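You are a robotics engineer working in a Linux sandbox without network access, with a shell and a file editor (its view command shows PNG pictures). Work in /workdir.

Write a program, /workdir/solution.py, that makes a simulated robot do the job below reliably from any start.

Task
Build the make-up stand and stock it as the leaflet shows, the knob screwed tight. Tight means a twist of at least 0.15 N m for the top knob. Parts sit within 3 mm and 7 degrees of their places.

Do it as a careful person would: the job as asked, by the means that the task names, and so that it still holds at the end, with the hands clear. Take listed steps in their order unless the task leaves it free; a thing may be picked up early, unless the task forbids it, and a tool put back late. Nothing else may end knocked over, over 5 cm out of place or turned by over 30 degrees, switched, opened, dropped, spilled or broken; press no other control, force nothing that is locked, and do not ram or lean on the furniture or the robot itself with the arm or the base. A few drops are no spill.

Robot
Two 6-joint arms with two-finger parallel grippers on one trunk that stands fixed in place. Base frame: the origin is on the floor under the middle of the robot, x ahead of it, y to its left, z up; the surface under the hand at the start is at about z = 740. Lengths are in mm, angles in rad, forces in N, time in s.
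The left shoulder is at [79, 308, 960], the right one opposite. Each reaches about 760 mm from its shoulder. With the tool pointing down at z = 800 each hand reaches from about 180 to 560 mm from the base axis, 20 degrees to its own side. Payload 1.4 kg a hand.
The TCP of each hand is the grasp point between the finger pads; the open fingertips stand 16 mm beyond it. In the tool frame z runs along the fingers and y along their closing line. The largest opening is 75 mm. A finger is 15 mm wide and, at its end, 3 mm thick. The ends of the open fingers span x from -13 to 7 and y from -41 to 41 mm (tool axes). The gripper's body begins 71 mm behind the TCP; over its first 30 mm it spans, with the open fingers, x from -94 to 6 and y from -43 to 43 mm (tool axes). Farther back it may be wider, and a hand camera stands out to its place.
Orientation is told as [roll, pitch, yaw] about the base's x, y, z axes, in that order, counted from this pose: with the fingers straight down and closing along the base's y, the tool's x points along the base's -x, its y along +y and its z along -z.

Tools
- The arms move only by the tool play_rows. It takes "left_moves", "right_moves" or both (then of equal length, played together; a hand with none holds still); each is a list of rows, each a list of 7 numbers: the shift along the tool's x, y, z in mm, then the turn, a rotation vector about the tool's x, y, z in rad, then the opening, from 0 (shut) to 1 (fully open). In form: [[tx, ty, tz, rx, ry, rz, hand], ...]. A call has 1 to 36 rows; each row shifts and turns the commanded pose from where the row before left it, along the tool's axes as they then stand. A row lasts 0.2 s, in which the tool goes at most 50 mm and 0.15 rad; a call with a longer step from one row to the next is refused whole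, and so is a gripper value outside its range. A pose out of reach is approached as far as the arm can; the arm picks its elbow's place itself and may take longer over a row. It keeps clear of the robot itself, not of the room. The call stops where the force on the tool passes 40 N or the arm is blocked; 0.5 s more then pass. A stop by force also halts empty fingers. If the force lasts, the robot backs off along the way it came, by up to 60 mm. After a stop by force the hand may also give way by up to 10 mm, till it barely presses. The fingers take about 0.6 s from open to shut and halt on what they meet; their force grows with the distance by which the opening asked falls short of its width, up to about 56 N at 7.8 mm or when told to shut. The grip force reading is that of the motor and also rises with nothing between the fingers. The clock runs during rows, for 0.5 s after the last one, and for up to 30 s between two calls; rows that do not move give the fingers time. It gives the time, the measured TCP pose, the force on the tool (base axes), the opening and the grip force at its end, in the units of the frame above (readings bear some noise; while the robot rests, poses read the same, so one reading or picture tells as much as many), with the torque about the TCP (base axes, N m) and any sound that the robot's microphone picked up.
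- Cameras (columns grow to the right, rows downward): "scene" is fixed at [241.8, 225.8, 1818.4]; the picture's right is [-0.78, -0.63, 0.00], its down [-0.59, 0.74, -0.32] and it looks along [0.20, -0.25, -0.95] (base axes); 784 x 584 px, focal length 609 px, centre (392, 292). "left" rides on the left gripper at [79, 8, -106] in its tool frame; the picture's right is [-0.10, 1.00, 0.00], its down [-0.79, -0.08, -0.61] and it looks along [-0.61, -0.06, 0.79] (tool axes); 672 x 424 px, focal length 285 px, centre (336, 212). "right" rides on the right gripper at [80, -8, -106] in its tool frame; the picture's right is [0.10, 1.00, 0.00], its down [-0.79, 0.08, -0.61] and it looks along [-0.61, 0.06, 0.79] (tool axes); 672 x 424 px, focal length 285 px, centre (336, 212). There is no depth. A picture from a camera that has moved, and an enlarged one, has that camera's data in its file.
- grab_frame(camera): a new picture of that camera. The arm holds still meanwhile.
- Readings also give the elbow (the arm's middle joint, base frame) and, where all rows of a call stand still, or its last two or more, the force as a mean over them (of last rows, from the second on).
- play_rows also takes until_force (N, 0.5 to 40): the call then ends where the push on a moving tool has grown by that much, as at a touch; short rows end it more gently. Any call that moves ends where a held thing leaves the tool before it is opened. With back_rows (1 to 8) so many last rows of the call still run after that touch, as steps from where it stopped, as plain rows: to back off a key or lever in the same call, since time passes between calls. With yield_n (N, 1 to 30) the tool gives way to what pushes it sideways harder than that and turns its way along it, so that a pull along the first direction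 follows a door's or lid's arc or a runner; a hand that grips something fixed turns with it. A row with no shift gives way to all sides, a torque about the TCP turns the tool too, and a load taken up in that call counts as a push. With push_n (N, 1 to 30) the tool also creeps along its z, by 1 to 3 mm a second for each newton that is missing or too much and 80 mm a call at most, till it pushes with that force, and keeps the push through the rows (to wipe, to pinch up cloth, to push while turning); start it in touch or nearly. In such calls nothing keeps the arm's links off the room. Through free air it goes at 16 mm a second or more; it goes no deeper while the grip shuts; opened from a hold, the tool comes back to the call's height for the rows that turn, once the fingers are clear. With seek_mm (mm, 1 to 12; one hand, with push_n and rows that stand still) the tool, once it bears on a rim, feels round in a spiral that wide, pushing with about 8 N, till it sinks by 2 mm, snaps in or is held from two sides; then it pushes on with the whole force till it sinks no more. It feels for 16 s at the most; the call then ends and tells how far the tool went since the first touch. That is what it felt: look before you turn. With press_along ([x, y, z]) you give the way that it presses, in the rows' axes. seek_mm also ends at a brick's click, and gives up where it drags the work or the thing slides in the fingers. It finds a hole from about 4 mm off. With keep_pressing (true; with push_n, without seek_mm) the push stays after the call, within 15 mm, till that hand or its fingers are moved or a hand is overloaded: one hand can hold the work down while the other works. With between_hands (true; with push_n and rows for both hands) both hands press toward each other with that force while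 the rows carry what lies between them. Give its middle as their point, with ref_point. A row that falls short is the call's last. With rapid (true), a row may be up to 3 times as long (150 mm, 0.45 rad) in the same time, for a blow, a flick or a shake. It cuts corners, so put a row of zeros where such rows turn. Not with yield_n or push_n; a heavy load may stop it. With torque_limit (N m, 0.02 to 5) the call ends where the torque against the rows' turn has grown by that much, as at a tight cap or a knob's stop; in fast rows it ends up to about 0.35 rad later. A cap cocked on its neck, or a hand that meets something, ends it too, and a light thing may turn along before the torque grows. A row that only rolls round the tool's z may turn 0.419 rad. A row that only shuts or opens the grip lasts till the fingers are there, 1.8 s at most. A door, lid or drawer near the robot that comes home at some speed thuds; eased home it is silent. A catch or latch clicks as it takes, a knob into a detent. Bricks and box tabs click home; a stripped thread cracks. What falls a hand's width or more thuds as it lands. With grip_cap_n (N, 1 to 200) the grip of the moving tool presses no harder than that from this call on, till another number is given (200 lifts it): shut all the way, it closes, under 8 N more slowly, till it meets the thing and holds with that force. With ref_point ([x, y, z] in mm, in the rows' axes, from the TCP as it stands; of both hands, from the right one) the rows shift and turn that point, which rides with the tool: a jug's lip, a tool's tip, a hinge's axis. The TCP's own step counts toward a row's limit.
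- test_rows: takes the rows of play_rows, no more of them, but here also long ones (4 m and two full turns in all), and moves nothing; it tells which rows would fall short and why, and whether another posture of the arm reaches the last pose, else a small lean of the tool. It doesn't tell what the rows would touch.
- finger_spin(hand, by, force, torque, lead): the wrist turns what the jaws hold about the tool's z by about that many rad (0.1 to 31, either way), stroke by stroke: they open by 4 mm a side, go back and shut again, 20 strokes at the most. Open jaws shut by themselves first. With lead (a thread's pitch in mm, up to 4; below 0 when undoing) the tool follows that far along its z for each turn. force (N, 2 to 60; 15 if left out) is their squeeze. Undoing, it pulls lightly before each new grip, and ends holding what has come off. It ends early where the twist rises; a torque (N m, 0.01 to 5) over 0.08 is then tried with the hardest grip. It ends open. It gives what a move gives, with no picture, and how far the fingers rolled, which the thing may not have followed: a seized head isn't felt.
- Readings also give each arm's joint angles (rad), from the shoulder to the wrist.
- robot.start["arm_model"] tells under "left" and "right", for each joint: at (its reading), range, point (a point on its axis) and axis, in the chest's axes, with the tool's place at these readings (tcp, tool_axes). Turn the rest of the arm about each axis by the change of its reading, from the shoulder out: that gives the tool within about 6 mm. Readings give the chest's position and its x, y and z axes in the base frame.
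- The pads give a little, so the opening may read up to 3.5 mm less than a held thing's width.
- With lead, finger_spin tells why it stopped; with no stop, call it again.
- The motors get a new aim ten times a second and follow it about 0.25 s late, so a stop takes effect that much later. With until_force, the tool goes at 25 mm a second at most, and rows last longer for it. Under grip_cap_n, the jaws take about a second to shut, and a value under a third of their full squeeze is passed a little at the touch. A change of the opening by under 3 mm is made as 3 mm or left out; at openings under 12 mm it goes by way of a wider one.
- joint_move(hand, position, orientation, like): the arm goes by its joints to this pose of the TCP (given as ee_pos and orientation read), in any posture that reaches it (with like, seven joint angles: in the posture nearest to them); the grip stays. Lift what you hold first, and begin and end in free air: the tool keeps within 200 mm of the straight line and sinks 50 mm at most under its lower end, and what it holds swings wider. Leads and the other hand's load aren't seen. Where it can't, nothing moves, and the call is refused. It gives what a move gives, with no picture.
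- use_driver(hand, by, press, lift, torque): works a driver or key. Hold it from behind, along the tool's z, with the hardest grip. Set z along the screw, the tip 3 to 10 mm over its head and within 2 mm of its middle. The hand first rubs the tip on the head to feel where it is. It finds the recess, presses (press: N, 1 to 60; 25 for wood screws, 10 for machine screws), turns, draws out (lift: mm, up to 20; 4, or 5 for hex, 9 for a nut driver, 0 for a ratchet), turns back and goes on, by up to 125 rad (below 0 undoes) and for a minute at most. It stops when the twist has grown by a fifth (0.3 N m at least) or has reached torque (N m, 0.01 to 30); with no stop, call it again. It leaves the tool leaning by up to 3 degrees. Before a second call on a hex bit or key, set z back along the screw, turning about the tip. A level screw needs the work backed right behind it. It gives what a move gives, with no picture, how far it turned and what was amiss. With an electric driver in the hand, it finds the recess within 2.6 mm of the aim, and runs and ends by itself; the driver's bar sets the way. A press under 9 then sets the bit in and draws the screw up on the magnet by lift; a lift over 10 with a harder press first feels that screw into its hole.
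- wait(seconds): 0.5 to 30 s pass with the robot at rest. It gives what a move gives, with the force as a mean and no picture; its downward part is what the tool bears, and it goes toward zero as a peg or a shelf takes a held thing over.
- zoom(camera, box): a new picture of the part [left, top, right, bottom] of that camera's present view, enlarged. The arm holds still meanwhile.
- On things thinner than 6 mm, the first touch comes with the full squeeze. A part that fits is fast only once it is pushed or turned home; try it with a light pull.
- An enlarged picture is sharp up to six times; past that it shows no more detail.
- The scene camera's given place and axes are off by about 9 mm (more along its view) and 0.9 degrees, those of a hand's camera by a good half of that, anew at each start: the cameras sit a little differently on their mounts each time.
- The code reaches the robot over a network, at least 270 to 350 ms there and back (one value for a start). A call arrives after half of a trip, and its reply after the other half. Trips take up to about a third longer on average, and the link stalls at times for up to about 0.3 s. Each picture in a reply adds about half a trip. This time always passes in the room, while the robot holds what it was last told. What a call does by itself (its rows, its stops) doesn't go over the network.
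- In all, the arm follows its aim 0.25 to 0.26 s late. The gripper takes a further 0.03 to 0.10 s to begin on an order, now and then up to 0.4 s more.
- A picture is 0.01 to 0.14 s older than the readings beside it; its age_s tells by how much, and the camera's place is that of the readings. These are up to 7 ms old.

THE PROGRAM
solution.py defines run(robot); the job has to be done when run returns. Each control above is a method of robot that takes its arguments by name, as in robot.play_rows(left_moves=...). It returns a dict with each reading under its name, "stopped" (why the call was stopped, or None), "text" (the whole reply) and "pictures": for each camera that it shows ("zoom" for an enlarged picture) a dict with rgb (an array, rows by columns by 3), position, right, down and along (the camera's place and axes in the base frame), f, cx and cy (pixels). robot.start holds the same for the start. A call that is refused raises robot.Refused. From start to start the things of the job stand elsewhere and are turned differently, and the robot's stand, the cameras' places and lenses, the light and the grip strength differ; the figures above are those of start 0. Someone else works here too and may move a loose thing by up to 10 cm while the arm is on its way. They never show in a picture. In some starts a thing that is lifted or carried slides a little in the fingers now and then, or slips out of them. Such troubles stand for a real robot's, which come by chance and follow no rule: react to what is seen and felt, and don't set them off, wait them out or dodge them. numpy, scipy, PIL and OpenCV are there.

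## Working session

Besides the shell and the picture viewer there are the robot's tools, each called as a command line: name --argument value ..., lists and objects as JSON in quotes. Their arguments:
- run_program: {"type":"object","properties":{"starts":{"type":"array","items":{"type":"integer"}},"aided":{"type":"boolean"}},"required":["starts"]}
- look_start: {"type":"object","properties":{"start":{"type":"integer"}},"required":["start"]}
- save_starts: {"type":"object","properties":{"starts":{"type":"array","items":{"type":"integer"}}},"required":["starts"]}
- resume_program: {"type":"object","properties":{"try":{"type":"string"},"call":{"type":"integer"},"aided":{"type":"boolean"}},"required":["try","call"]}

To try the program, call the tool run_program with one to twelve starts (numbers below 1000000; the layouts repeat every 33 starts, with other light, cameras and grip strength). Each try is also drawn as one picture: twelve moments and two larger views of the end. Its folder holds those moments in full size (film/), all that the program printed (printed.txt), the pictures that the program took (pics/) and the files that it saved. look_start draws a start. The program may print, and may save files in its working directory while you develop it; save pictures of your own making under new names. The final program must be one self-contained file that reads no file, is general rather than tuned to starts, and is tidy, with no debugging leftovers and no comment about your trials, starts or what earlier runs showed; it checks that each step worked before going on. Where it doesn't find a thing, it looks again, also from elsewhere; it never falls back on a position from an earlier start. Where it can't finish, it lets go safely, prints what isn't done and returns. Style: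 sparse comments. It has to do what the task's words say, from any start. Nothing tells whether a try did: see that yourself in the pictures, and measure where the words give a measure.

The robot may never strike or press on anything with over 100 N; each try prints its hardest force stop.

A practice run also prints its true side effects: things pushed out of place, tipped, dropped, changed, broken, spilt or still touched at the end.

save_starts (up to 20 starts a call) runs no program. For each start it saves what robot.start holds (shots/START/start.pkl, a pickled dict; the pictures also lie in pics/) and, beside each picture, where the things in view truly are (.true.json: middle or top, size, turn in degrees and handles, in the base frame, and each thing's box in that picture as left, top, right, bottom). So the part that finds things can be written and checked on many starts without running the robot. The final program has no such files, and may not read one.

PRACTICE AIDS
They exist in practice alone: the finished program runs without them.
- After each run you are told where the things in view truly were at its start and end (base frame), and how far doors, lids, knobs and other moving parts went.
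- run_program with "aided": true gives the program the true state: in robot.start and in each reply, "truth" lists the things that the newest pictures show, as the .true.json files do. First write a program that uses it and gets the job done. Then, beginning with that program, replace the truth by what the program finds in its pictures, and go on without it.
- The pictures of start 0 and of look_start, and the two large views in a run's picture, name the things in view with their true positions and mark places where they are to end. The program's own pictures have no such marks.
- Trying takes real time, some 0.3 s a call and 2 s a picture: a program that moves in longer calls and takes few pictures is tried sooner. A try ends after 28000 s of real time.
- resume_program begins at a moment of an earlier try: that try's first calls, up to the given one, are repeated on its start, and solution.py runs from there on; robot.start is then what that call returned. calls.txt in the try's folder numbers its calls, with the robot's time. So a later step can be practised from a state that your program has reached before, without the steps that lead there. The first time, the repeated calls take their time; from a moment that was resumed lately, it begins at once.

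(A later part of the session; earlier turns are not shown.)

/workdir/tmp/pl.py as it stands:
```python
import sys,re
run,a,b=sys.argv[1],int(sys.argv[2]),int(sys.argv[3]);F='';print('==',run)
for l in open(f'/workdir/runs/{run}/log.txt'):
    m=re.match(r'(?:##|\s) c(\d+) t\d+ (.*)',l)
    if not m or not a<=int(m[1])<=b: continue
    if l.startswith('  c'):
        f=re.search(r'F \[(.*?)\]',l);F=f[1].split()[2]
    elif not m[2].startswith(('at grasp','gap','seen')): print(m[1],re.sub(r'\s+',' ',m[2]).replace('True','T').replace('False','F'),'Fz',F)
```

run_program --starts '[2,3,5,7,9,10,11,17]'

```text
start 2: the program ran to its end; ended at 1182 s after 590 calls; force stops 0; side effects: none; picture: runs/033_start2/film.png
truly, at the start (base frame, mm): large tier middle [537.0, 88.0, 750.0], turned -85.0 degrees; small tier middle [520.0, -275.0, 753.0], turned -95.0 degrees; divider panel middle [449.0, 256.0, 786.0], turned -82.0 degrees; night cream jar middle [361.0, 271.0, 759.0], turned 10.0 degrees; nail varnish bottle middle [347.0, -42.0, 774.0], turned 129.0 degrees; navy lipstick middle [637.0, -313.0, 776.0], turned -164.0 degrees; divider panel middle [487.0, 261.0, 786.0], turned -82.0 degrees; night cream jar middle [355.0, 147.0, 759.0], turned -95.0 degrees; nail varnish bottle middle [340.0, -123.0, 774.0], turned 139.0 degrees; navy lipstick middle [672.0, -396.0, 776.0], turned -1.0 degrees; divider panel middle [524.0, 267.0, 786.0], turned -82.0 degrees; night cream jar middle [479.0, 369.0, 759.0], turned -8.0 degrees; nail varnish bottle middle [453.0, -491.0, 774.0], turned -75.0 degrees; navy lipstick middle [358.0, -279.0, 776.0], turned 105.0 degrees; divider panel middle [562.0, 272.0, 786.0], turned -82.0 degrees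; night cream jar middle [343.0, 61.0, 759.0], turned -155.0 degrees
truly, at the end (base frame, mm): large tier middle [438.0, 42.0, 764.0], turned -156.0 degrees; small tier middle [438.0, 42.0, 847.0], turned -69.0 degrees; divider panel middle [482.0, 60.0, 796.0], turned -156.0 degrees; night cream jar middle [387.0, 62.0, 777.0], turned 170.0 degrees; nail varnish bottle middle [420.0, 91.0, 872.0], turned 120.0 degrees; navy lipstick middle [460.0, 90.0, 874.0], turned -135.0 degrees; divider panel middle [419.0, 87.0, 796.0], turned -66.0 degrees; nail varnish bottle middle [487.0, 61.0, 872.0], turned 173.0 degrees; navy lipstick middle [486.0, 21.0, 874.0], turned 73.0 degrees; divider panel middle [394.0, 22.0, 796.0], turned -156.0 degrees; night cream jar middle [458.0, 94.0, 777.0], turned -134.0 degrees; nail varnish bottle middle [457.0, -8.0, 872.0], turned -24.0 degrees; navy lipstick middle [416.0, -7.0, 874.0], turned 170.0 degrees; nail varnish bottle middle [388.0, 23.0, 872.0], turned -57.0 degrees; navy lipstick middle [390.0, 64.0, 874.0], turned 137.0 degrees; top knob middle [438.0, 42.0, 875.0], turned 130.0 degrees
The stand is built and stocked, and its knob is tight.
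missing [] seated 19 real 2124 590 217

start 3: the program ran to its end; ended at 1386 s after 721 calls; force stops 0; side effects: none; picture: runs/033_start3/film.png
truly, at the start (base frame, mm): large tier middle [494.0, 188.0, 750.0], turned 89.0 degrees; small tier middle [556.0, -169.0, 753.0], turned -84.0 degrees; divider panel middle [504.0, 359.0, 786.0], turned -99.0 degrees; night cream jar middle [500.0, 439.0, 759.0], turned -152.0 degrees; nail varnish bottle middle [615.0, -393.0, 774.0], turned -1.0 degrees; navy lipstick middle [608.0, -338.0, 776.0], turned -139.0 degrees; divider panel middle [541.0, 353.0, 786.0], turned -99.0 degrees; night cream jar middle [425.0, 371.0, 759.0], turned 66.0 degrees; nail varnish bottle middle [485.0, -347.0, 774.0], turned 99.0 degrees; navy lipstick middle [422.0, -246.0, 776.0], turned 63.0 degrees; divider panel middle [579.0, 347.0, 786.0], turned -99.0 degrees; night cream jar middle [647.0, 62.0, 759.0], turned 90.0 degrees; nail varnish bottle middle [485.0, -440.0, 774.0], turned -27.0 degrees; navy lipstick middle [650.0, -437.0, 776.0], turned 151.0 degrees; divider panel middle [616.0, 341.0, 786.0], turned -99.0 degrees; night cream jar middle [435.0, 42.0, 759.0], turned 79.0 degrees
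truly, at the end (base frame, mm): large tier middle [468.0, 10.0, 764.0], turned -13.0 degrees; small tier middle [468.0, 10.0, 847.0], turned -105.0 degrees; divider panel middle [479.0, 58.0, 796.0], turned 77.0 degrees; night cream jar middle [421.0, -19.0, 777.0], turned -132.0 degrees; nail varnish bottle middle [519.0, -2.0, 872.0], turned 31.0 degrees; navy lipstick middle [494.0, -35.0, 874.0], turned -103.0 degrees; divider panel middle [514.0, -1.0, 796.0], turned -13.0 degrees; night cream jar middle [437.0, 56.0, 777.0], turned -5.0 degrees; nail varnish bottle middle [416.0, 24.0, 872.0], turned 156.0 degrees; navy lipstick middle [422.0, -17.0, 874.0], turned 81.0 degrees; divider panel middle [421.0, 21.0, 796.0], turned 167.0 degrees; night cream jar middle [514.0, 41.0, 777.0], turned -9.0 degrees; nail varnish bottle middle [482.0, 62.0, 872.0], turned 36.0 degrees; navy lipstick middle [441.0, 56.0, 874.0], turned -173.0 degrees; divider panel middle [457.0, -36.0, 796.0], turned -103.0 degrees; nail varnish bottle middle [455.0, -40.0, 872.0], turned 71.0 degrees
The stand is built and stocked, and its knob is tight.
missing [] seated 19 real 2400 721 252

start 5: the program ran to its end; ended at 1561 s after 990 calls; force stops 0; side effects: none; picture: runs/033_start5/film.png
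truly, at the start (base frame, mm): large tier middle [565.0, 327.0, 750.0], turned -88.0 degrees; small tier middle [646.0, -75.0, 753.0], turned -79.0 degrees; divider panel middle [486.0, 477.0, 786.0], turned -92.0 degrees; night cream jar middle [660.0, 506.0, 759.0], turned 32.0 degrees; nail varnish bottle middle [452.0, -169.0, 774.0], turned 47.0 degrees; navy lipstick middle [420.0, -270.0, 776.0], turned 101.0 degrees; divider panel middle [524.0, 476.0, 786.0], turned -92.0 degrees; night cream jar middle [405.0, 306.0, 759.0], turned -26.0 degrees; nail varnish bottle middle [393.0, 178.0, 774.0], turned -153.0 degrees; navy lipstick middle [509.0, -361.0, 776.0], turned -99.0 degrees; divider panel middle [562.0, 474.0, 786.0], turned -92.0 degrees; night cream jar middle [709.0, 241.0, 759.0], turned -100.0 degrees; nail varnish bottle middle [441.0, 29.0, 774.0], turned 159.0 degrees; navy lipstick middle [610.0, -339.0, 776.0], turned 54.0 degrees; divider panel middle [600.0, 473.0, 786.0], turned -92.0 degrees; night cream jar middle [408.0, 404.0, 759.0], turned -158.0 degrees
truly, at the end (base frame, mm): large tier middle [530.0, 102.0, 764.0], turned -33.0 degrees; small tier middle [549.0, 304.0, 753.0], turned -32.0 degrees; divider panel middle [558.0, 141.0, 796.0], turned -123.0 degrees; night cream jar middle [519.0, 156.0, 777.0], turned -93.0 degrees; nail varnish bottle middle [452.0, -169.0, 774.0], turned 47.0 degrees; navy lipstick middle [420.0, -270.0, 776.0], turned 101.0 degrees; divider panel middle [490.0, 128.0, 796.0], turned 147.0 degrees; night cream jar middle [542.0, 47.0, 777.0], turned 76.0 degrees; nail varnish bottle middle [393.0, 178.0, 774.0], turned -153.0 degrees; navy lipstick middle [509.0, -361.0, 776.0],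 turned -99.0 degrees; divider panel middle [506.0, 60.0, 796.0], turned -123.0 degrees; night cream jar middle [477.0, 90.0, 777.0], turned -88.0 degrees; nail varnish bottle middle [441.0, 29.0, 774.0], turned 159.0 degrees; navy lipstick middle [610.0, -339.0, 776.0], turned 54.0 degrees; divider panel middle [571.0, 77.0, 804.0], turned -32.0 degrees; night cream jar middle [584.0, 114.0, 777.0], turned 21.0 degrees
ob.py", line 642, in build
    self.fill(kind)
    ~~~~~~~~~^^^^^^
  File "/workdir/src/job.py", line 634, in fill
    raise Trouble(f"{kind}: {trouble}")
arm.Trouble: small tier: it does not go down

missing [] seated 9 real 3014 990 416

start 7: the program ran to its end; ended at 1394 s after 758 calls; force stops 0; side effects: none; picture: runs/033_start7/film.png
truly, at the start (base frame, mm): large tier middle [542.0, 238.0, 750.0], turned -88.0 degrees; small tier middle [515.0, -128.0, 753.0], turned -77.0 degrees; divider panel middle [463.0, 388.0, 786.0], turned -77.0 degrees; night cream jar middle [352.0, 416.0, 759.0], turned 125.0 degrees; nail varnish bottle middle [356.0, 151.0, 774.0], turned -54.0 degrees; divider panel middle [500.0, 396.0, 786.0], turned -77.0 degrees; night cream jar middle [377.0, 277.0, 759.0], turned 1.0 degrees; nail varnish bottle middle [403.0, -319.0, 774.0], turned 17.0 degrees; navy lipstick middle [498.0, -300.0, 776.0], turned -36.0 degrees; divider panel middle [537.0, 405.0, 786.0], turned -77.0 degrees; night cream jar middle [477.0, 491.0, 759.0], turned 155.0 degrees; nail varnish bottle middle [701.0, -189.0, 774.0], turned 108.0 degrees; navy lipstick middle [531.0, -255.0, 776.0], turned -4.0 degrees; divider panel middle [574.0, 413.0, 786.0], turned -77.0 degrees; night cream jar middle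 [350.0, -37.0, 759.0], turned 137.0 degrees; nail varnish bottle middle [640.0, -161.0, 774.0], turned -105.0 degrees
truly, at the end (base frame, mm): large tier middle [400.0, 20.0, 764.0], turned -138.0 degrees; small tier middle [400.0, 20.0, 847.0], turned -46.0 degrees; divider panel middle [368.0, 55.0, 796.0], turned -48.0 degrees; nail varnish bottle middle [363.0, 59.0, 872.0], turned -101.0 degrees; navy lipstick middle [401.0, 73.0, 874.0], turned 85.0 degrees; divider panel middle [432.0, -16.0, 796.0], turned -48.0 degrees; night cream jar middle [398.0, -35.0, 777.0], turned 17.0 degrees; nail varnish bottle middle [362.0, -17.0, 872.0], turned 61.0 degrees; navy lipstick middle [453.0, 20.0, 874.0], turned 12.0 degrees; divider panel middle [436.0, 52.0, 796.0], turned -138.0 degrees; night cream jar middle [403.0, 75.0, 777.0], turned 61.0 degrees; nail varnish bottle middle [438.0, 58.0, 872.0], turned 151.0 degrees; navy lipstick middle [347.0, 22.0, 874.0], turned 66.0 degrees; divider panel middle [364.0, -12.0, 796.0], turned -138.0 degrees; night cream jar middle [345.0, 22.0, 777.0], turned 75.0 degrees; nail varnish bottle middle [437.0, -18.0, 872.0], turned -79.0 degrees
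The stand is built and stocked, and its knob is tight.
missing [] seated 19 real 2433 758 293

start 9: the program ran to its end; ended at 1283 s after 664 calls; force stops 0; side effects: none; picture: runs/033_start9/film.png
truly, at the start (base frame, mm): large tier middle [543.0, 208.0, 750.0], turned -66.0 degrees; small tier middle [567.0, -218.0, 753.0], turned 36.0 degrees; divider panel middle [409.0, 379.0, 786.0], turned -68.0 degrees; night cream jar middle [619.0, 397.0, 759.0], turned -11.0 degrees; nail varnish bottle middle [365.0, -14.0, 774.0], turned 2.0 degrees; navy lipstick middle [460.0, -484.0, 776.0], turned 40.0 degrees; divider panel middle [445.0, 393.0, 786.0], turned -68.0 degrees; night cream jar middle [342.0, 355.0, 759.0], turned 34.0 degrees; nail varnish bottle middle [616.0, -15.0, 774.0], turned -11.0 degrees; navy lipstick middle [406.0, -441.0, 776.0], turned 116.0 degrees; divider panel middle [480.0, 407.0, 786.0], turned -68.0 degrees; night cream jar middle [340.0, -86.0, 759.0], turned -98.0 degrees; nail varnish bottle middle [364.0, -218.0, 774.0], turned 155.0 degrees; navy lipstick middle [349.0, -156.0, 776.0], turned 29.0 degrees; divider panel middle [515.0, 421.0, 786.0], turned -68.0 degrees; night cream jar middle [339.0, 79.0, 759.0], turned 88.0 degrees
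truly, at the end (base frame, mm): large tier middle [469.0, 43.0, 764.0], turned -97.0 degrees; small tier middle [469.0, 43.0, 847.0], turned -5.0 degrees; divider panel middle [421.0, 48.0, 796.0], turned -7.0 degrees; night cream jar middle [425.0, 8.0, 777.0], turned 19.0 degrees; nail varnish bottle middle [473.0, 96.0, 872.0], turned 27.0 degrees; navy lipstick middle [436.0, 83.0, 874.0], turned 122.0 degrees; nail varnish bottle middle [522.0, 38.0, 872.0], turned -17.0 degrees; navy lipstick middle [429.0, 9.0, 874.0], turned 180.0 degrees; divider panel middle [518.0, 37.0, 796.0], turned -7.0 degrees; night cream jar middle [512.0, 78.0, 777.0], turned 170.0 degrees; nail varnish bottle middle [464.0, -11.0, 872.0], turned 167.0 degrees; navy lipstick middle [510.0, 77.0, 874.0], turned 44.0 degrees; divider panel middle [464.0, -4.0, 796.0], turned 83.0 degrees; night cream jar middle [504.0, 0.0, 777.0], turned 160.0 degrees; nail varnish bottle middle [417.0, 48.0, 872.0], turned -94.0 degrees; navy lipstick middle [503.0, 2.0, 874.0], turned 106.0 degrees
The stand is built and stocked, and its knob is tight.
missing [] seated 19 real 2257 664 245

start 10: the program ran to its end; ended at 1215 s after 666 calls; force stops 0; side effects: none; picture: runs/033_start10/film.png
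truly, at the start (base frame, mm): large tier middle [544.0, 306.0, 750.0], turned -84.0 degrees; small tier middle [533.0, -121.0, 753.0], turned -90.0 degrees; divider panel middle [515.0, 453.0, 786.0], turned -87.0 degrees; night cream jar middle [479.0, 541.0, 759.0], turned 127.0 degrees; nail varnish bottle middle [383.0, 274.0, 774.0], turned -123.0 degrees; navy lipstick middle [329.0, 78.0, 776.0], turned 167.0 degrees; divider panel middle [553.0, 455.0, 786.0], turned -87.0 degrees; night cream jar middle [404.0, 476.0, 759.0], turned 147.0 degrees; nail varnish bottle middle [635.0, 110.0, 774.0], turned 134.0 degrees; navy lipstick middle [553.0, -229.0, 776.0], turned -158.0 degrees; divider panel middle [591.0, 457.0, 786.0], turned -87.0 degrees; night cream jar middle [350.0, 341.0, 759.0], turned -73.0 degrees; nail varnish bottle middle [324.0, 196.0, 774.0], turned -8.0 degrees; navy lipstick middle [365.0, -195.0, 776.0], turned -57.0 degrees; divider panel middle [629.0, 460.0, 786.0], turned -87.0 degrees; night cream jar middle [357.0, -15.0, 759.0], turned 73.0 degrees
truly, at the end (base frame, mm): large tier middle [444.0, 58.0, 764.0], turned 178.0 degrees; small tier middle [444.0, 59.0, 847.0], turned -93.0 degrees; divider panel middle [445.0, 107.0, 796.0], turned 88.0 degrees; night cream jar middle [484.0, 96.0, 777.0], turned -46.0 degrees; nail varnish bottle middle [391.0, 62.0, 872.0], turned -149.0 degrees; navy lipstick middle [484.0, 95.0, 874.0], turned -174.0 degrees; divider panel middle [442.0, 11.0, 796.0], turned 88.0 degrees; nail varnish bottle middle [497.0, 57.0, 872.0], turned 131.0 degrees; navy lipstick middle [479.0, 20.0, 874.0], turned -134.0 degrees; night cream jar middle [403.0, 21.0, 777.0], turned 138.0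 degrees; nail varnish bottle middle [447.0, 113.0, 872.0], turned 21.0 degrees; navy lipstick middle [405.0, 23.0, 874.0], turned -39.0 degrees; divider panel middle [395.0, 59.0, 796.0], turned -2.0 degrees; night cream jar middle [406.0, 98.0, 777.0], turned -22.0 degrees; nail varnish bottle middle [442.0, 6.0, 872.0], turned 98.0 degrees; navy lipstick middle [408.0, 99.0, 874.0], turned -144.0 degrees
The stand is built and stocked, and its knob is tight.
missing [] seated 19 real 2276 666 245

start 11: the program ran to its end; ended at 1128 s after 614 calls; force stops 0; side effects: none; picture: runs/033_start11/film.png
truly, at the start (base frame, mm): large tier middle [495.0, 145.0, 750.0], turned -85.0 degrees; small tier middle [417.0, -233.0, 753.0], turned -86.0 degrees; divider panel middle [441.0, 303.0, 786.0], turned -76.0 degrees; night cream jar middle [347.0, 159.0, 759.0], turned -161.0 degrees; nail varnish bottle middle [458.0, -368.0, 774.0], turned -69.0 degrees; navy lipstick middle [553.0, -77.0, 776.0], turned -50.0 degrees; divider panel middle [478.0, 313.0, 786.0], turned -76.0 degrees; night cream jar middle [599.0, 9.0, 759.0], turned 8.0 degrees; nail varnish bottle middle [591.0, -195.0, 774.0], turned 33.0 degrees; navy lipstick middle [391.0, -342.0, 776.0], turned 175.0 degrees; divider panel middle [515.0, 322.0, 786.0], turned -76.0 degrees; night cream jar middle [309.0, 417.0, 759.0], turned -121.0 degrees; nail varnish bottle middle [511.0, -512.0, 774.0], turned 53.0 degrees; navy lipstick middle [446.0, -464.0, 776.0], turned 71.0 degrees; divider panel middle [552.0, 332.0, 786.0], turned -76.0 degrees; night cream jar middle [299.0, -77.0, 759.0], turned 137.0 degrees
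truly, at the end (base frame, mm): large tier middle [430.0, -51.0, 764.0], turned -104.0 degrees; small tier middle [430.0, -50.0, 847.0], turned -104.0 degrees; divider panel middle [383.0, -40.0, 796.0], turned -14.0 degrees; night cream jar middle [383.0, -81.0, 777.0], turned 171.0 degrees; nail varnish bottle middle [417.0, -102.0, 872.0], turned -29.0 degrees; navy lipstick middle [404.0, -5.0, 874.0], turned -110.0 degrees; divider panel middle [441.0, -4.0, 796.0], turned -103.0 degrees; night cream jar middle [477.0, -20.0, 777.0], turned -79.0 degrees; nail varnish bottle middle [443.0, 1.0, 872.0], turned 72.0 degrees; navy lipstick middle [384.0, -78.0, 874.0], turned -141.0 degrees; divider panel middle [418.0, -99.0, 796.0], turned -104.0 degrees; night cream jar middle [401.0, -4.0, 777.0], turned 112.0 degrees; nail varnish bottle middle [482.0, -64.0, 872.0], turned 98.0 degrees; navy lipstick middle [458.0, -96.0, 874.0], turned 144.0 degrees; divider panel middle [476.0, -62.0, 796.0], turned -13.0 degrees; night cream jar middle [460.0, -97.0, 777.0], turned -53.0 degrees
The stand is built and stocked, and its knob is tight.
missing [] seated 19 real 2178 614 223

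start 17: the program ran to its end; ended at 1462 s after 782 calls; force stops 0; side effects: none; picture: runs/033_start17/film.png
truly, at the start (base frame, mm): large tier middle [507.0, 124.0, 750.0], turned -177.0 degrees; small tier middle [446.0, -262.0, 753.0], turned 87.0 degrees; divider panel middle [393.0, 310.0, 786.0], turned -90.0 degrees; night cream jar middle [329.0, 292.0, 759.0], turned 119.0 degrees; nail varnish bottle middle [334.0, 103.0, 774.0], turned -29.0 degrees; navy lipstick middle [329.0, -485.0, 776.0], turned -78.0 degrees; divider panel middle [431.0, 310.0, 786.0], turned -90.0 degrees; night cream jar middle [560.0, 283.0, 759.0], turned 81.0 degrees; nail varnish bottle middle [328.0, -234.0, 774.0], turned 144.0 degrees; navy lipstick middle [628.0, -212.0, 776.0], turned -102.0 degrees; divider panel middle [469.0, 310.0, 786.0], turned -90.0 degrees; night cream jar middle [300.0, -127.0, 759.0], turned 143.0 degrees; nail varnish bottle middle [381.0, -405.0, 774.0], turned 136.0 degrees; navy lipstick middle [625.0, -419.0, 776.0], turned -1.0 degrees; divider panel middle [507.0, 310.0, 786.0], turned -90.0 degrees; night cream jar middle [552.0, -27.0, 759.0], turned 149.0 degrees
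truly, at the end (base frame, mm): large tier middle [367.0, -17.0, 764.0], turned 141.0 degrees; small tier middle [366.0, -16.0, 847.0], turned 139.0 degrees; divider panel middle [397.0, 20.0, 796.0], turned 51.0 degrees; nail varnish bottle middle [401.0, 24.0, 872.0], turned -4.0 degrees; navy lipstick middle [370.0, -68.0, 874.0], turned -57.0 degrees; divider panel middle [330.0, 14.0, 796.0], turned 141.0 degrees; night cream jar middle [360.0, 38.0, 777.0], turned -3.0 degrees; nail varnish bottle middle [331.0, -57.0, 872.0], turned 168.0 degrees; navy lipstick middle [420.0, -13.0, 874.0], turned -75.0 degrees; divider panel middle [336.0, -54.0, 796.0], turned 51.0 degrees; nail varnish bottle middle [327.0, 18.0, 872.0], turned -170.0 degrees; navy lipstick middle [363.0, 37.0, 874.0], turned 69.0 degrees; divider panel middle [404.0, -48.0, 796.0], turned 140.0 degrees; night cream jar middle [312.0, -23.0, 777.0], turned 107.0 degrees; nail varnish bottle middle [406.0, -51.0, 872.0], turned -17.0 degrees; navy lipstick middle [313.0, -20.0, 874.0], turned -14.0 degrees
The stand is built and stocked, and its knob is tight.
missing [] seated 19 real 2724 782 293
```

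```bash
cd /workdir; python tmp/sm.py 033_start5 | cut -c1-330
```

```text
== 033_start5
c21 t51 large l25:35 looks 13 blind 0 nostand 8 gr 2 Fz 3 put [-1.1 0.1 -0. ] [-0. 0.1 0.2]
c68 t116 panel l28:30 looks 4 blind 0 nostand 0 gr 1 Fz 10 wedge [1.5 0.2] put [-2.9 0.8 -0.7] [ 0.2 1.2 -1.4]
c92 t160 panel l40:25 looks 5 blind 3 nostand 0 gr 1 Fz 8 wedge [3.5 0. ] put [-0.2 -1.1 0.3] [ 0.3 0.2 -0.5]
c116 t202 panel l34:30 looks 6 blind 0 nostand 0 gr 2 Fz 5 wedge [2.8 0.1] put [-1.1 0. 0.6] [-0.3 1. -0.5]
c144 t247 panel l33:36 looks 26 blind 0 nostand 1 gr 1 Fz 14 blocked f f f f again blocked f f f f again blocked f f f f again blocked f f f f again blocked f f f f again TROUBLE it does not go in blocked f f put [-0.1 0.3 0.6] [-0.1 -0.1 -0.1]
c239 t400 base l42:29 looks 0 blind 0 nostand 0 gr 2 Fz 1
c255 t438 panel l22:33 looks 50 blind 0 nostand 0 gr 1 Fz 17 blocked f again blocked f again blocked f f f f again blocked f f f f again blocked f f f f again TROUBLE it does not go in blocked f again blocked f f f f again blocked f f again blocked f
c417 t681 panel l28:32 looks 4 blind 0 nostand 0 gr 2 Fz 10 wedge [ 4.  -0.4] put [0.4 0.9 1.2] [ 0. 0. -0.2]
c442 t724 jar l42:30 looks 3 blind 0 nostand 0 gr 2 Fz 3 put [-0.2 0. 0.8] [ 0. -0.1 0.2]
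c462 t757 jar l42:32 looks 4 blind 0 nostand 0 gr 1 Fz 6 put [-2.2 -0. 0.3] [-0.3 0.2 -0.2]
c483 t789 base l42:28 looks 0 blind 0 nostand 0 gr 2 Fz 8
c499 t822 jar l49:32 looks 5 blind 0 nostand 0 gr 1 Fz 5 put [-2.6 -0.4 0.3] [-0.1 0.2 -0.4]
c523 t859 base l42:24 looks 0 blind 0 nostand 0 gr 2 Fz 4
c539 t892 jar l49:30 looks 4 blind 0 nostand 0 gr 2 Fz 3 put [-2.1 -0.6 0.3] [-0.1 0.3 -0.2]
c562 t930 small r42:31 looks 37 blind 0 nostand 37 gr 2 Fz 11 blocked jam jam jam jam jam jam TROUBLE it sticks put [ 0. -1.4 0. ] [ 0. -0. 0.]
c665 t1074 small l42:32 looks 13 blind 0 nostand 8 gr 1 Fz 11 jam TROUBLE it does not go down put [0.3 0.7 0. ] [ 0. -0. -0.]
c716 t1152 small l25:34 looks 0 blind 0 nostand 0 gr 0 Fz 3
c719 t1159 small l25:34 looks 11 blind 0 nostand 2 gr 2 Fz 7 TROUBLE it does not go down put [0. 1.9 0. ] [-0. 0. 0.3]
c762 t1222 small l35:34 looks 12 blind 0 nostand 2 gr 2 Fz 7 TROUBLE it does not go down put [-0.3 1.9 0. ] [0. 0. 0.2]
c806 t1286 small l48:32 looks 11 blind 0 nostand 8 gr 2 Fz 16 TROUBLE it does not go down put [-0.5 -0.5 0. ] [ 0. -0. -0.5]
c850 t1352 small l25:29 looks 17 blind 0 nostand 2 gr 2 Fz 8 jam jam TROUBLE it does not go down put [-0.3 0.6 0. ] [-0. -0. -0.]
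c904 t1424 small l35:29 looks 9 blind 0 nostand 3 gr 2 Fz 14 TROUBLE it does not go down put [-0.7 1.1 0. ] [-0. 0. 0.]
Traceback (most recent call last):
arm.Trouble: it does not go down
Traceback (most recent call last):
arm.Trouble: small tier: it does not go down
c944 t1484 small l42:28 looks 12 blind 0 nostand 8 gr 2 Fz 13 blocked TROUBLE it does not go down put [-0.2 1. 0. ] [0. 0. 0.]
```

```bash
cd /workdir && for s in 2 3 7 9 10 11 17; do python tmp/sm.py 033_start$s | grep -E "^==|panel|TROUBLE|again|blocked|confirm|jam|<c" | sed -E 's/wedge \[[^]]*\]/w/g; s/ looks/ L/; s/nostand/ns/' | cut -c1-260; done
```

```text
== 033_start2
c59 t114 panel l34:30 L 7 blind 0 ns 0 gr 1 Fz 10 w w w w put [-1.2 -0. 0.2] [-0.2 1.3 -0. ]
c89 t169 panel l28:31 L 8 blind 0 ns 0 gr 1 Fz 4 w put [-1.6 0.4 -0.2] [ 0.3 0.8 -0.9]
c135 t253 panel l22:31 L 4 blind 4 ns 0 gr 2 Fz 5 w put [1.1 0.4 0.8] [ 0.2 -0.5 0.1]
c158 t299 panel l22:32 L 4 blind 3 ns 0 gr 1 Fz 6 w put [ 1.8 -0.2 -0.1] [-0.2 0.1 -0.3]
== 033_start3
c65 t115 panel l34:29 L 7 blind 0 ns 0 gr 1 Fz 8 w w w w put [-2.5 -0.4 0.4] [-0.1 0.6 0.2]
c94 t164 panel l28:32 L 4 blind 0 ns 0 gr 2 Fz 4 w put [-2.2 1.2 -0.2] [ 0.3 1.6 -0.2]
c135 t244 panel l28:30 L 4 blind 0 ns 0 gr 2 Fz 5 w put [-2.4 0.7 -0.2] [ 0.2 0.9 -0.4]
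c158 t286 panel l33:37 L 13 blind 0 ns 2 gr 2 Fz 12 blocked f f f f again blocked f f f f again put [ 0. -0.7 0.2] [ 0.3 -0.3 0.3]
c223 t402 panel l28:32 L 4 blind 0 ns 0 gr 1 Fz 3 w put [-2.7 0.6 -0.4] [ 0.2 1.2 -0.4]
== 033_start7
c21 t52 large l25:36 L 25 blind 0 ns 23 gr 1 Fz 5 blocked jam TROUBLE it does not go down put [0.1 0.6 0. ] [ 0. -0. 0.1]
c135 t221 panel l28:29 L 10 blind 2 ns 0 gr 1 Fz 4 w put [ 1.1 0.4 -0.5] [ 0.2 -0.4 0.2]
c170 t277 panel l0:29 L 4 blind 0 ns 0 gr 1 Fz 5 w put [-1.4 0. 0.4] [ 0.5 0.8 -0. ]
c193 t316 panel l15:32 L 4 blind 0 ns 0 gr 1 Fz 4 w put [-1.6 -0.1 -0.1] [-0.2 1. 0.5]
c215 t353 panel l25:37 L 6 blind 0 ns 0 gr 2 Fz 19 blocked f f put [0. 0.5 0.4] [ 0.4 -0.2 0.2]
c243 t395 panel l22:29 L 11 blind 3 ns 0 gr 2 Fz 7 blocked f f f w w put [ 0.2 -0.2 0.6] [ 0.4 0.1 -0. ]
c390 t647 small r15:35 L 7 blind 0 ns 7 gr 1 Fz 10 put [-0.1 0.2 2.5] [0.4 0.4 0.2] confirm [-0.2  0.7  2.2]
c552 t1041 varni r42:34 L 0 blind 0 ns 0 gr 0 Fz 3 seen False [0. 0. 0.] TROUBLE it is gone examine 0.66/1 0.57/6 0.51/11 0.29/93 0.28/83 0.27/89 0.24/83 0.10/90 examine 0.66/1 0.66/1 0.66/1 0.63/0 0.43/4 0.28/13 0.15/90 0.15/34 examine 0.65/1 0.64/0 0.63/1 0.
== 033_start9
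c21 t52 large l25:35 L 13 blind 0 ns 12 gr 2 Fz 14 jam put [ 0.3 -0.7 1.8] [-0.3 -0.1 -0. ]
c66 t120 panel l22:30 L 7 blind 0 ns 0 gr 1 Fz 11 w w w w put [-2.1 0.1 -0.1] [ 0.2 0.6 -0.2]
c95 t168 panel l22:32 L 4 blind 0 ns 0 gr 1 Fz 3 w put [-3.3 0.7 -0.8] [0.1 1.2 0.1]
c133 t237 panel l28:30 L 5 blind 4 ns 0 gr 1 Fz 6 w put [ 1. -1.4 -0. ] [-0.1 0. -0.4]
c157 t278 panel l22:31 L 15 blind 0 ns 0 gr 1 Fz 12 w w w w again blocked f w put [-3.6 0. -1.1] [-0.3 1.4 0. ]
c557 t1093 lipst r42:34 L 0 blind 0 ns 0 gr 0 Fz 1 seen False [ 0. -0. -0.] TROUBLE it is gone examine 0.77/1 0.74/1 0.73/1 0.58/179 0.54/178 0.46/46 0.36/87 0.35/88 examine 0.65/1 0.64/1 0.64/1 0.47/179 0.47/179 0.19/173 0.11/1 0.09/89 examine 0.62/1 0.62/1 0
== 033_start10
c60 t106 panel l22:31 L 4 blind 3 ns 0 gr 2 Fz 7 w put [-0.4 0.3 0.1] [ 0.1 0.5 -0.4]
c83 t146 panel l22:32 L 4 blind 0 ns 0 gr 2 Fz 6 w put [-2.1 0.5 0. ] [ 0. 1. -0.2]
c107 t185 panel l33:36 L 4 blind 0 ns 0 gr 1 Fz 3 put [ 0.2 -0.2 -0.3] [ 0.3 -0.4 0.3]
c129 t218 panel l15:32 L 5 blind 4 ns 0 gr 1 Fz 4 w put [ 1.7 -0.7 0.2] [-0.3 0.2 0. ]
c154 t262 panel l25:37 L 6 blind 0 ns 1 gr 1 Fz 13 blocked f put [ 0.4 -0.2 -0.2] [-0.1 -0.5 0.3]
c180 t298 panel l22:31 L 8 blind 1 ns 0 gr 1 Fz 10 w w w w put [-0.8 -0. -0.2] [-0.2 0.4 -0.5]
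== 033_start11
c21 t50 large l15:36 L 14 blind 0 ns 4 gr 2 Fz 7 blocked put [-1.1 0.9 0.1] [ 0. 0.2 -1.8]
c69 t124 panel l34:27 L 5 blind 4 ns 0 gr 2 Fz 8 w put [-1. -1.2 2.3] [-0.6 0.6 0.2]
c95 t168 panel l34:28 L 8 blind 4 ns 0 gr 2 Fz 5 w w w w put [ 0.7 0.2 -0. ] [ 0.7 -0.1 -0.6]
c128 t222 panel l22:31 L 8 blind 0 ns 0 gr 1 Fz 10 w w w w put [-1.8 0.3 -0.5] [-0.2 0.9 0.1]
c159 t271 panel l22:32 L 6 blind 1 ns 0 gr 2 Fz 4 w put [-1.5 0. 0.3] [-0.1 0.2 -0.2]
== 033_start17
c21 t44 large l25:36 L 12 blind 0 ns 10 gr 1 Fz 6 blocked put [ 0.1 -0.2 -0.2] [-0.1 0. -0.7]
c64 t114 panel l22:30 L 18 blind 0 ns 0 gr 2 Fz 21 w w w TROUBLE it does not go down blocked f f f f again put [-0.3 -0.9 0.5] [-0.5 -0.1 -0.3]
c126 t219 panel l22:30 L 7 blind 0 ns 0 gr 1 Fz 8 w w w w put [-2.2 0.3 -0.4] [ 0.5 1.1 -0.4]
c155 t272 panel l15:31 L 39 blind 0 ns 12 gr 1 Fz 16 w w w w again blocked f f f f again blocked f f f f again w w w w again blocked f w w w w again TROUBLE it does not go in put [-1.9 -0.4 -0.1] [-0.3 0.6 -0.5]
c269 t454 panel l22:31 L 5 blind 0 ns 0 gr 2 Fz 4 w put [-2.9 0.8 -0.5] [ 0.1 1.4 -0.2]
c310 t531 panel l22:31 L 5 blind 4 ns 0 gr 2 Fz 7 w put [ 0.8 -0. 0.6] [ 0.1 -0. -0.6]
c336 t577 panel l15:32 L 7 blind 6 ns 0 gr 1 Fz 11 w w put [ 0.5 -0.2 1.2] [-0.1 -0. -0.1]
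```

```bash
cd /workdir && python tmp/pl.py 033_start2 68 88; python tmp/pl.py 033_start3 74 93; python tmp/pl.py 033_start9 165 200; python tmp/pl.py 033_start17 72 105;python tmp/pl.py 033_start17 162 240
```

```text
== 033_start2
70 look T T [ 12.2 -14.6 59.2] [-0.6 -0.5 -1.3] Fz -0.1
74 look T T [ 0.5 1. 22.3] [ 0.3 -0.2 -0. ] Fz 2.3
76 look T T [-1.9 -0.4 9.4] [ 0. -0.1 0.4] Fz 4.5
78 look T T [-2.5 -0.2 7.8] [-0.4 1.4 0.6] Fz 10.3
78 wedge [4. 0.2] Fz 10.3
80 look T T [-2.7 0.1 7.7] [-0.2 2.4 0.7] Fz 6.4
80 wedge [8. 0.3] Fz 6.4
82 look T T [-2.2 -0. 7.3] [-0.2 2.7 0.9] Fz 5.1
82 wedge [12. 0.9] Fz 5.1
84 look T T [2.8 0. 3.4] [0.5 2.5 1. ] Fz 0.8
84 wedge [16. -0.5] Fz 0.8
88 put [-1.2 -0. 0.2] [-0.2 1.3 -0. ] Fz -2.1
== 033_start3
75 look T T [11.3 16.9 62.5] [ 0.2 -0.8 0.2] Fz 0.2
78 look T T [ 0.1 -0.2 24. ] [-0.1 -0.1 0. ] Fz 1.4
80 look T T [-1.6 -0.3 9.1] [-0.2 0.4 0.1] Fz 4.9
82 look T T [-2.7 -0.5 7.7] [0.1 2.4 0.1] Fz 8.5
82 wedge [4. 0.2] Fz 8.5
84 look T T [-3.3 -0.5 7.5] [ 0.2 3.2 -0. ] Fz 8.
84 wedge [8. 0.4] Fz 8.
86 look T T [-2.1 -0.4 7.4] [-0.1 2.7 -0.4] Fz 4.9
86 wedge [12. 1.4] Fz 4.9
88 look T T [ 1.7 -0.1 5.7] [-0.3 2.5 -0.5] Fz 3.8
88 wedge [16. 0.1] Fz 3.8
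93 put [-2.5 -0.4 0.4] [-0.1 0.6 0.2] Fz -3.1
== 033_start9
167 look T T [ 13.8 -18.9 39.6] [-0.1 -0.9 -0.8] Fz -1.2
170 look T T [ 1.2 -1.5 22.5] [-0.5 -0. -0. ] Fz 1.9
172 look T T [-0.3 0.7 22.2] [-0. 0.3 0.1] Fz 1.2
174 look T T [-0.5 -0.4 9.6] [-0.1 0.5 0.2] Fz 5.4
176 look T T [-2.3 -0.2 8.4] [-0.5 2.4 0.2] Fz 11.8
176 wedge [4. 0.2] Fz 11.8
178 look T T [-3.6 0.3 8.3] [-0.3 3.5 0.4] Fz 11.1
178 wedge [8. 0.3] Fz 11.1
180 look T T [-4.1 0.5 8.5] [-0.2 4. 0.5] Fz 10.3
180 wedge [12. 0.9] Fz 10.3
182 look T T [-2.8 0.3 8.7] [-0. 4.1 0.9] Fz 8.9
182 wedge [16. -0.8] Fz 8.9
182 again Fz 8.9
185 look T T [ 3.8 0.6 20.3] [-0.1 -0.9 -0.1] Fz 1.4
187 look T T [ 2.7 1.8 20.8] [ 0.5 -0.4 -0.5] Fz 1.1
190 look T T [ 0.4 -1.1 20.9] [-0.1 -0. -0.3] Fz 2.2
192 look T T [ 0.3 -1.7 13.9] [-0.1 0.1 -0.4] Fz 9.8
192 blocked Fz 9.8
193 feel [-0.2 1.4] [ 0.3 0.9 11.1] Fz 1.8
194 look T T [-0. 0.1 11.3] [ 0.1 0.5 -0.5] Fz 1.8
196 look T T [-0.2 0.1 9.7] [-0. 0.4 -0.5] Fz 0.6
198 look T T [ 0.4 -0.4 3.5] [ 0.1 0.7 -0. ] Fz 1.3
198 wedge [ 3.7 -0. ] Fz 1.3
== 033_start17
75 look T T [11.8 17. 60.6] [-0. -0.7 1. ] Fz -1.
78 look T T [-0.6 -1.5 22.5] [-0.2 -0.2 0.3] Fz 1.7
80 look T T [-1.7 0.1 21.6] [-0. 0.1 -0.2] Fz 1.5
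82 look T T [-1. -0.3 22. ] [-0.1 0.1 -0.3] Fz 3.4
84 look T T [0.3 0.3 8.8] [-0.1 -0.1 -0.2] Fz 3.3
86 look T T [-0.5 0.3 7.1] [0.4 1.3 0.1] Fz 9.6
86 wedge [ 3.2 -0.2] Fz 9.6
88 look T T [-0.7 -0.2 7. ] [0.1 1.7 0. ] Fz 9.6
88 wedge [ 7.2 -0.3] Fz 9.6
90 look T T [-1.1 -0.4 6.4] [ 0.1 2.9 -0.2] Fz 8.8
90 wedge [11.2 0.5] Fz 8.8
92 look T T [-4.2 -0.5 13.3] [ 0.4 2.6 -0.1] Fz 21.
93 TROUBLE it does not go down Fz -3.5
95 look T T [-3.7 0.1 29.3] [-0.3 1.1 -1. ] Fz 2.8
97 look T T [ 1.5 0.7 19.1] [ 0.1 -0.1 0.3] Fz 2.2
99 look T T [ 1.6 -0.5 18.3] [-0.3 -0.1 0.4] Fz 2.2
101 look T T [ 0.9 -0.9 18.2] [-0. -0. 0.2] Fz 1.5
103 look T T [ 1.1 -1.3 13.3] [-0.1 0.3 0.2] Fz 15.1
103 blocked Fz 15.1
104 feel [-0.7 1.1] [ 0.4 -2.2 13.4] Fz 14.3
105 feel [-0.9 3.9] [ 0.5 -1.7 13.5] Fz 13.2
== 033_start17
166 look T T [ 11.7 -12.3 50.1] [-0.7 0. 1.1] Fz -0.6
169 look T T [ 0. 0.9 22.2] [-0.1 0.2 -0.2] Fz 0.2
171 look T T [-0.1 0.5 9.5] [-0.3 0.2 -0.2] Fz 2.4
173 look T T [-1.7 0.6 8.5] [ 0. 1.9 -0.3] Fz 10.4
173 wedge [ 3.6 -0.2] Fz 10.4
175 look T T [-2.2 0.7 8.5] [ 0.1 2.3 -0.2] Fz 10.6
175 wedge [ 7.6 -0.6] Fz 10.6
177 look T T [-5. 0.7 9.8] [ 0.4 5.2 -0.1] Fz 8.7
177 wedge [11.6 -0.2] Fz 8.7
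179 look T T [-1.9 -0. 7.1] [ 0.2 3.6 -0.1] Fz 3.6
179 wedge [15.6 -2. ] Fz 3.6
179 again Fz 3.6
182 look T T [ 3. 2.2 20.9] [ 0. -0.1 -0.7] Fz 1.1
184 look T T [ 0.1 1.1 22.6] [ 0.2 0.1 -0.4] Fz 1.9
186 look T F [ 2.3 -0.3 12.4] [ 0.3 -0.6 -0.3] Fz 11.1
186 blocked Fz 11.1
187 feel [-1.4 0.3] [ 1.5 0.1 12.6] Fz 9.
188 feel [-2.3 1.2] [ 1. 0.7 12.6] Fz 11.
189 feel [-2.9 -0.3] [-0.1 -0.9 12.8] Fz 13.2
190 feel [-2.9 0.4] [ 0.6 -0. 12.9] Fz 12.7
191 look T T [ 1. 0.4 12.1] [ 0.3 -0.7 -0.6] Fz 12.7
193 look T F [ 1.7 1.4 12.6] [ 0.7 -0.4 -0.7] Fz 9.9
193 again Fz 9.9
196 look T T [ 0.4 -0.2 23.5] [-0.1 0.1 -0.4] Fz 1.6
198 look T T [ 0.8 -0.2 14.1] [-0.2 -0.1 -0.5] Fz 9.6
198 blocked Fz 9.6
199 feel [-0.5 0.1] [ 0.8 0.2 13.4] Fz 8.
200 feel [-1. 0.9] [-0.5 1.5 14.3] Fz 8.3
201 feel [-0.6 -1.2] [-1.1 0.5 14.1] Fz 8.3
202 feel [ 0. -1.6] [-0.9 0.6 13.9] Fz 8.
203 look T T [ 0. 1.4 13.3] [ 0.1 0.3 -0.8] Fz 8.
205 look T T [-0.3 1.4 12.9] [ 0.3 0.2 -0.9] Fz 7.6
205 again Fz 7.6
208 look T T [ 2.5 -0.1 20.5] [ 0. 0.2 -0.2] Fz 0.7
210 look T T [-1.1 1.3 25.2] [ 0.3 0.8 -0.1] Fz 2.2
214 look T T [-1.5 -0.8 23.7] [-0.2 0.4 0.2] Fz 2.2
216 look T T [-0.8 -1.5 22.3] [-0.2 0.5 0.2] Fz 1.2
218 look T T [-1.2 -0. 23.1] [0. 0.6 0.2] Fz 1.7
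220 look T F [ 1.8 -0.5 11. ] [ 0. -0.2 0.1] Fz 8.
222 look T F [4. 1. 8.] [ 0.3 -0.1 -0. ] Fz 14.7
222 wedge [1.7 0.2] Fz 14.7
224 look T F [3.5 0.9 7.9] [ 0.4 -0. -0. ] Fz 15.5
224 wedge [ 1.7 -0.3] Fz 15.5
226 look T F [3.4 0.9 7.9] [0.4 0.1 0. ] Fz 14.6
226 wedge [1.7 0. ] Fz 14.6
228 look T F [ 2.6 -0.3 7.9] [0.6 0.3 0.3] Fz 16.5
228 wedge [ 1.8 -1.8] Fz 16.5
228 again Fz 16.5
231 look T T [-0.8 -0.4 23.6] [ 0.2 0.7 -0.6] Fz 2.2
233 look T T [-0.2 -1.1 12.7] [-0.4 0.1 -0.7] Fz 9.9
233 blocked Fz 9.9
234 feel [0.1 0.9] [ 0.6 -0. 11.9] Fz 10.5
235 look T T [ 0.5 -0.7 11.5] [-0.4 -0.4 -1. ] Fz 10.5
237 look T F [ 1.1 0. 10.7] [-0.2 -0.2 -0.5] Fz 8.8
239 look T F [2.7 0.5 7.9] [ 0.1 0. -0.2] Fz 13.8
239 wedge [ 2.4 -0. ] Fz 13.8
```

```bash
cd /workdir && python tmp/pl.py 033_start5 150 200; python tmp/pl.py 033_start3 166 203;  python tmp/pl.py 033_start7 222 238
```

```text
== 033_start5
154 look T T [-1.9 4.6 24.3] [0.9 0.3 0.5] Fz -1.5
157 look T T [-0.1 -0.1 19.4] [-0.1 0.1 0. ] Fz 1.9
159 look T T [ 1. -5.2 12.6] [-1.3 -0. -0.1] Fz 11.7
159 blocked Fz 11.7
160 feel [-0.6 4.2] [ 1. -3.8 13. ] Fz 8.6
161 feel [-1.2 8.2] [ 0.7 0.2 13.2] Fz 8.8
162 feel [-1.7 7. ] [-0.7 0.3 13.1] Fz 7.
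163 feel [-1.3 6.8] [-1.2 1.4 13. ] Fz 9.4
164 look T T [-1.2 2.3 12.9] [-1.3 0.1 -0.4] Fz 9.4
164 again Fz 9.4
167 look T T [-0. 2.8 17.6] [ 0.4 0.3 -0.3] Fz 2.2
169 look T T [-0.5 2.5 16.6] [ 0.2 -0.1 0.2] Fz -0.1
171 look T T [ 1. -1.1 21.6] [-0.2 -0.2 0.2] Fz 3.2
173 look T T [ 0.5 -0.2 19.5] [-0.1 -0.2 0.2] Fz 3.5
175 look T T [ 1.3 -6.8 12.6] [-1.4 -0.2 -0. ] Fz 12.8
175 blocked Fz 12.8
176 feel [-0.8 5.4] [ 0.9 -2.6 13.4] Fz 7.9
177 feel [-1.3 8.5] [ 0.1 0.7 13.3] Fz 8.1
178 feel [-1.4 6.9] [-0.3 3.3 13.2] Fz 7.3
179 feel [-1.2 4.3] [-0.2 0.2 13. ] Fz 8.2
180 look T T [-0.4 1. 12.9] [-1. -0.2 0.1] Fz 8.2
180 again Fz 8.2
183 look T T [-0.1 1.3 19.2] [0.2 0.2 0.3] Fz 2.3
185 look T T [ 1.4 -3.8 12.4] [-0.7 -0.2 0.3] Fz 13.1
185 blocked Fz 13.1
186 feel [-0.8 3. ] [ 2. -4.5 13.4] Fz 9.5
187 feel [-2. 7.7] [ 0. 2.5 13.3] Fz 8.5
188 feel [-2. 4.7] [-0.3 2.3 13.2] Fz 7.
189 feel [-1.9 2.8] [-0. 0.2 13.2] Fz 10.1
190 look T T [-0.1 1.3 12.8] [-0.6 -0.2 0.1] Fz 10.1
190 again Fz 10.1
193 look T T [ 0.1 2. 19.3] [0.4 0.2 0.2] Fz 2.8
195 look T T [ 0.8 0.3 18.9] [0.2 0.1 0.2] Fz 2.1
197 look T T [ 1.6 -4.5 13. ] [-1.1 -0.3 0.1] Fz 12.5
197 blocked Fz 12.5
198 feel [-1. 3.6] [ 0.8 -3.4 13.4] Fz 8.9
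199 feel [-1.5 7.3] [-0.1 -1.2 13.5] Fz 9.3
200 feel [-1.4 7.3] [ 0.1 0.8 13.4] Fz 8.2
== 033_start3
169 look T T [-3.1 3.4 26.2] [1.4 0.2 0.3] Fz -2.
172 look T T [ 0.9 1.4 18. ] [ 0. -0. 0.2] Fz 2.8
174 look T T [ 0.2 1.6 18.2] [ 0.1 -0.2 -0.1] Fz 2.7
176 look T T [ 0. 0.6 17.5] [ 0.1 0. -0.1] Fz 2.8
178 look T T [ 0.5 -4.5 11.9] [-0.8 -0.1 -0.1] Fz 10.5
178 blocked Fz 10.5
179 feel [-0.3 3.6] [ 0.2 -2.7 12.2] Fz 8.2
180 feel [-0.4 6.8] [-0.3 0.9 12.2] Fz 9.1
181 feel [-0.3 5.1] [-1.2 0.7 12.5] Fz 5.8
182 feel [0.5 4.5] [-0.3 1.3 12.4] Fz 5.3
183 look T F [-0.6 2.1 12.4] [-0.3 0.1 -0.3] Fz 5.3
183 again Fz 5.3
186 look T T [-1.1 1.5 18.1] [-0.2 0.1 -0.3] Fz 2.9
188 look T T [ 0.4 -2.2 22.2] [-0.2 0. -0.2] Fz 2.3
190 look T T [-0.6 1.1 19.3] [ 0.2 0.2 -0.2] Fz 2.2
192 look T T [ 0.5 -3.8 11.9] [-1. -0.1 -0.1] Fz 11.1
192 blocked Fz 11.1
193 feel [-0.3 3. ] [ 1.7 -2.9 12.1] Fz 10.5
194 feel [-1.3 6.3] [ 1.2 -0.5 11.9] Fz 10.8
195 feel [-2. 5.7] [-0.7 -1.9 11.7] Fz 12.4
196 feel [-1.6 7.2] [ 0.9 -2.3 12. ] Fz 8.9
197 look T T [-0.1 -0.9 12. ] [-1.4 -0.2 0.1] Fz 8.9
197 again Fz 8.9
200 look T F [ 0.4 -0.9 21. ] [-0. 0.1 0.1] Fz 1.9
202 look T T [-0.5 -0.6 5.1] [0. 0. 0.2] Fz 2.3
== 033_start7
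226 look T T [-0. 2.3 23.4] [1.1 0.1 0.3] Fz -2.1
229 look T T [-1. -1.7 21.1] [-0.2 0.1 0.2] Fz 2.2
231 look T T [-0.9 0.5 18.8] [-0. 0.1 0.2] Fz 2.9
233 look T T [-1. 0.5 12.2] [-0. 0. 0.2] Fz 19.2
233 blocked Fz 19.2
234 feel [ 0.6 -0.4] [ 0.2 -0.8 12.7] Fz 16.2
235 feel [0.4 1.2] [-0.2 1.6 7.8] Fz 1.1
236 look T T [-0.5 0.4 7.6] [-0. -0. 0.2] Fz 1.1
238 look T T [-0.5 0.2 6.5] [ 0. -0. 0.2] Fz 2.5
```

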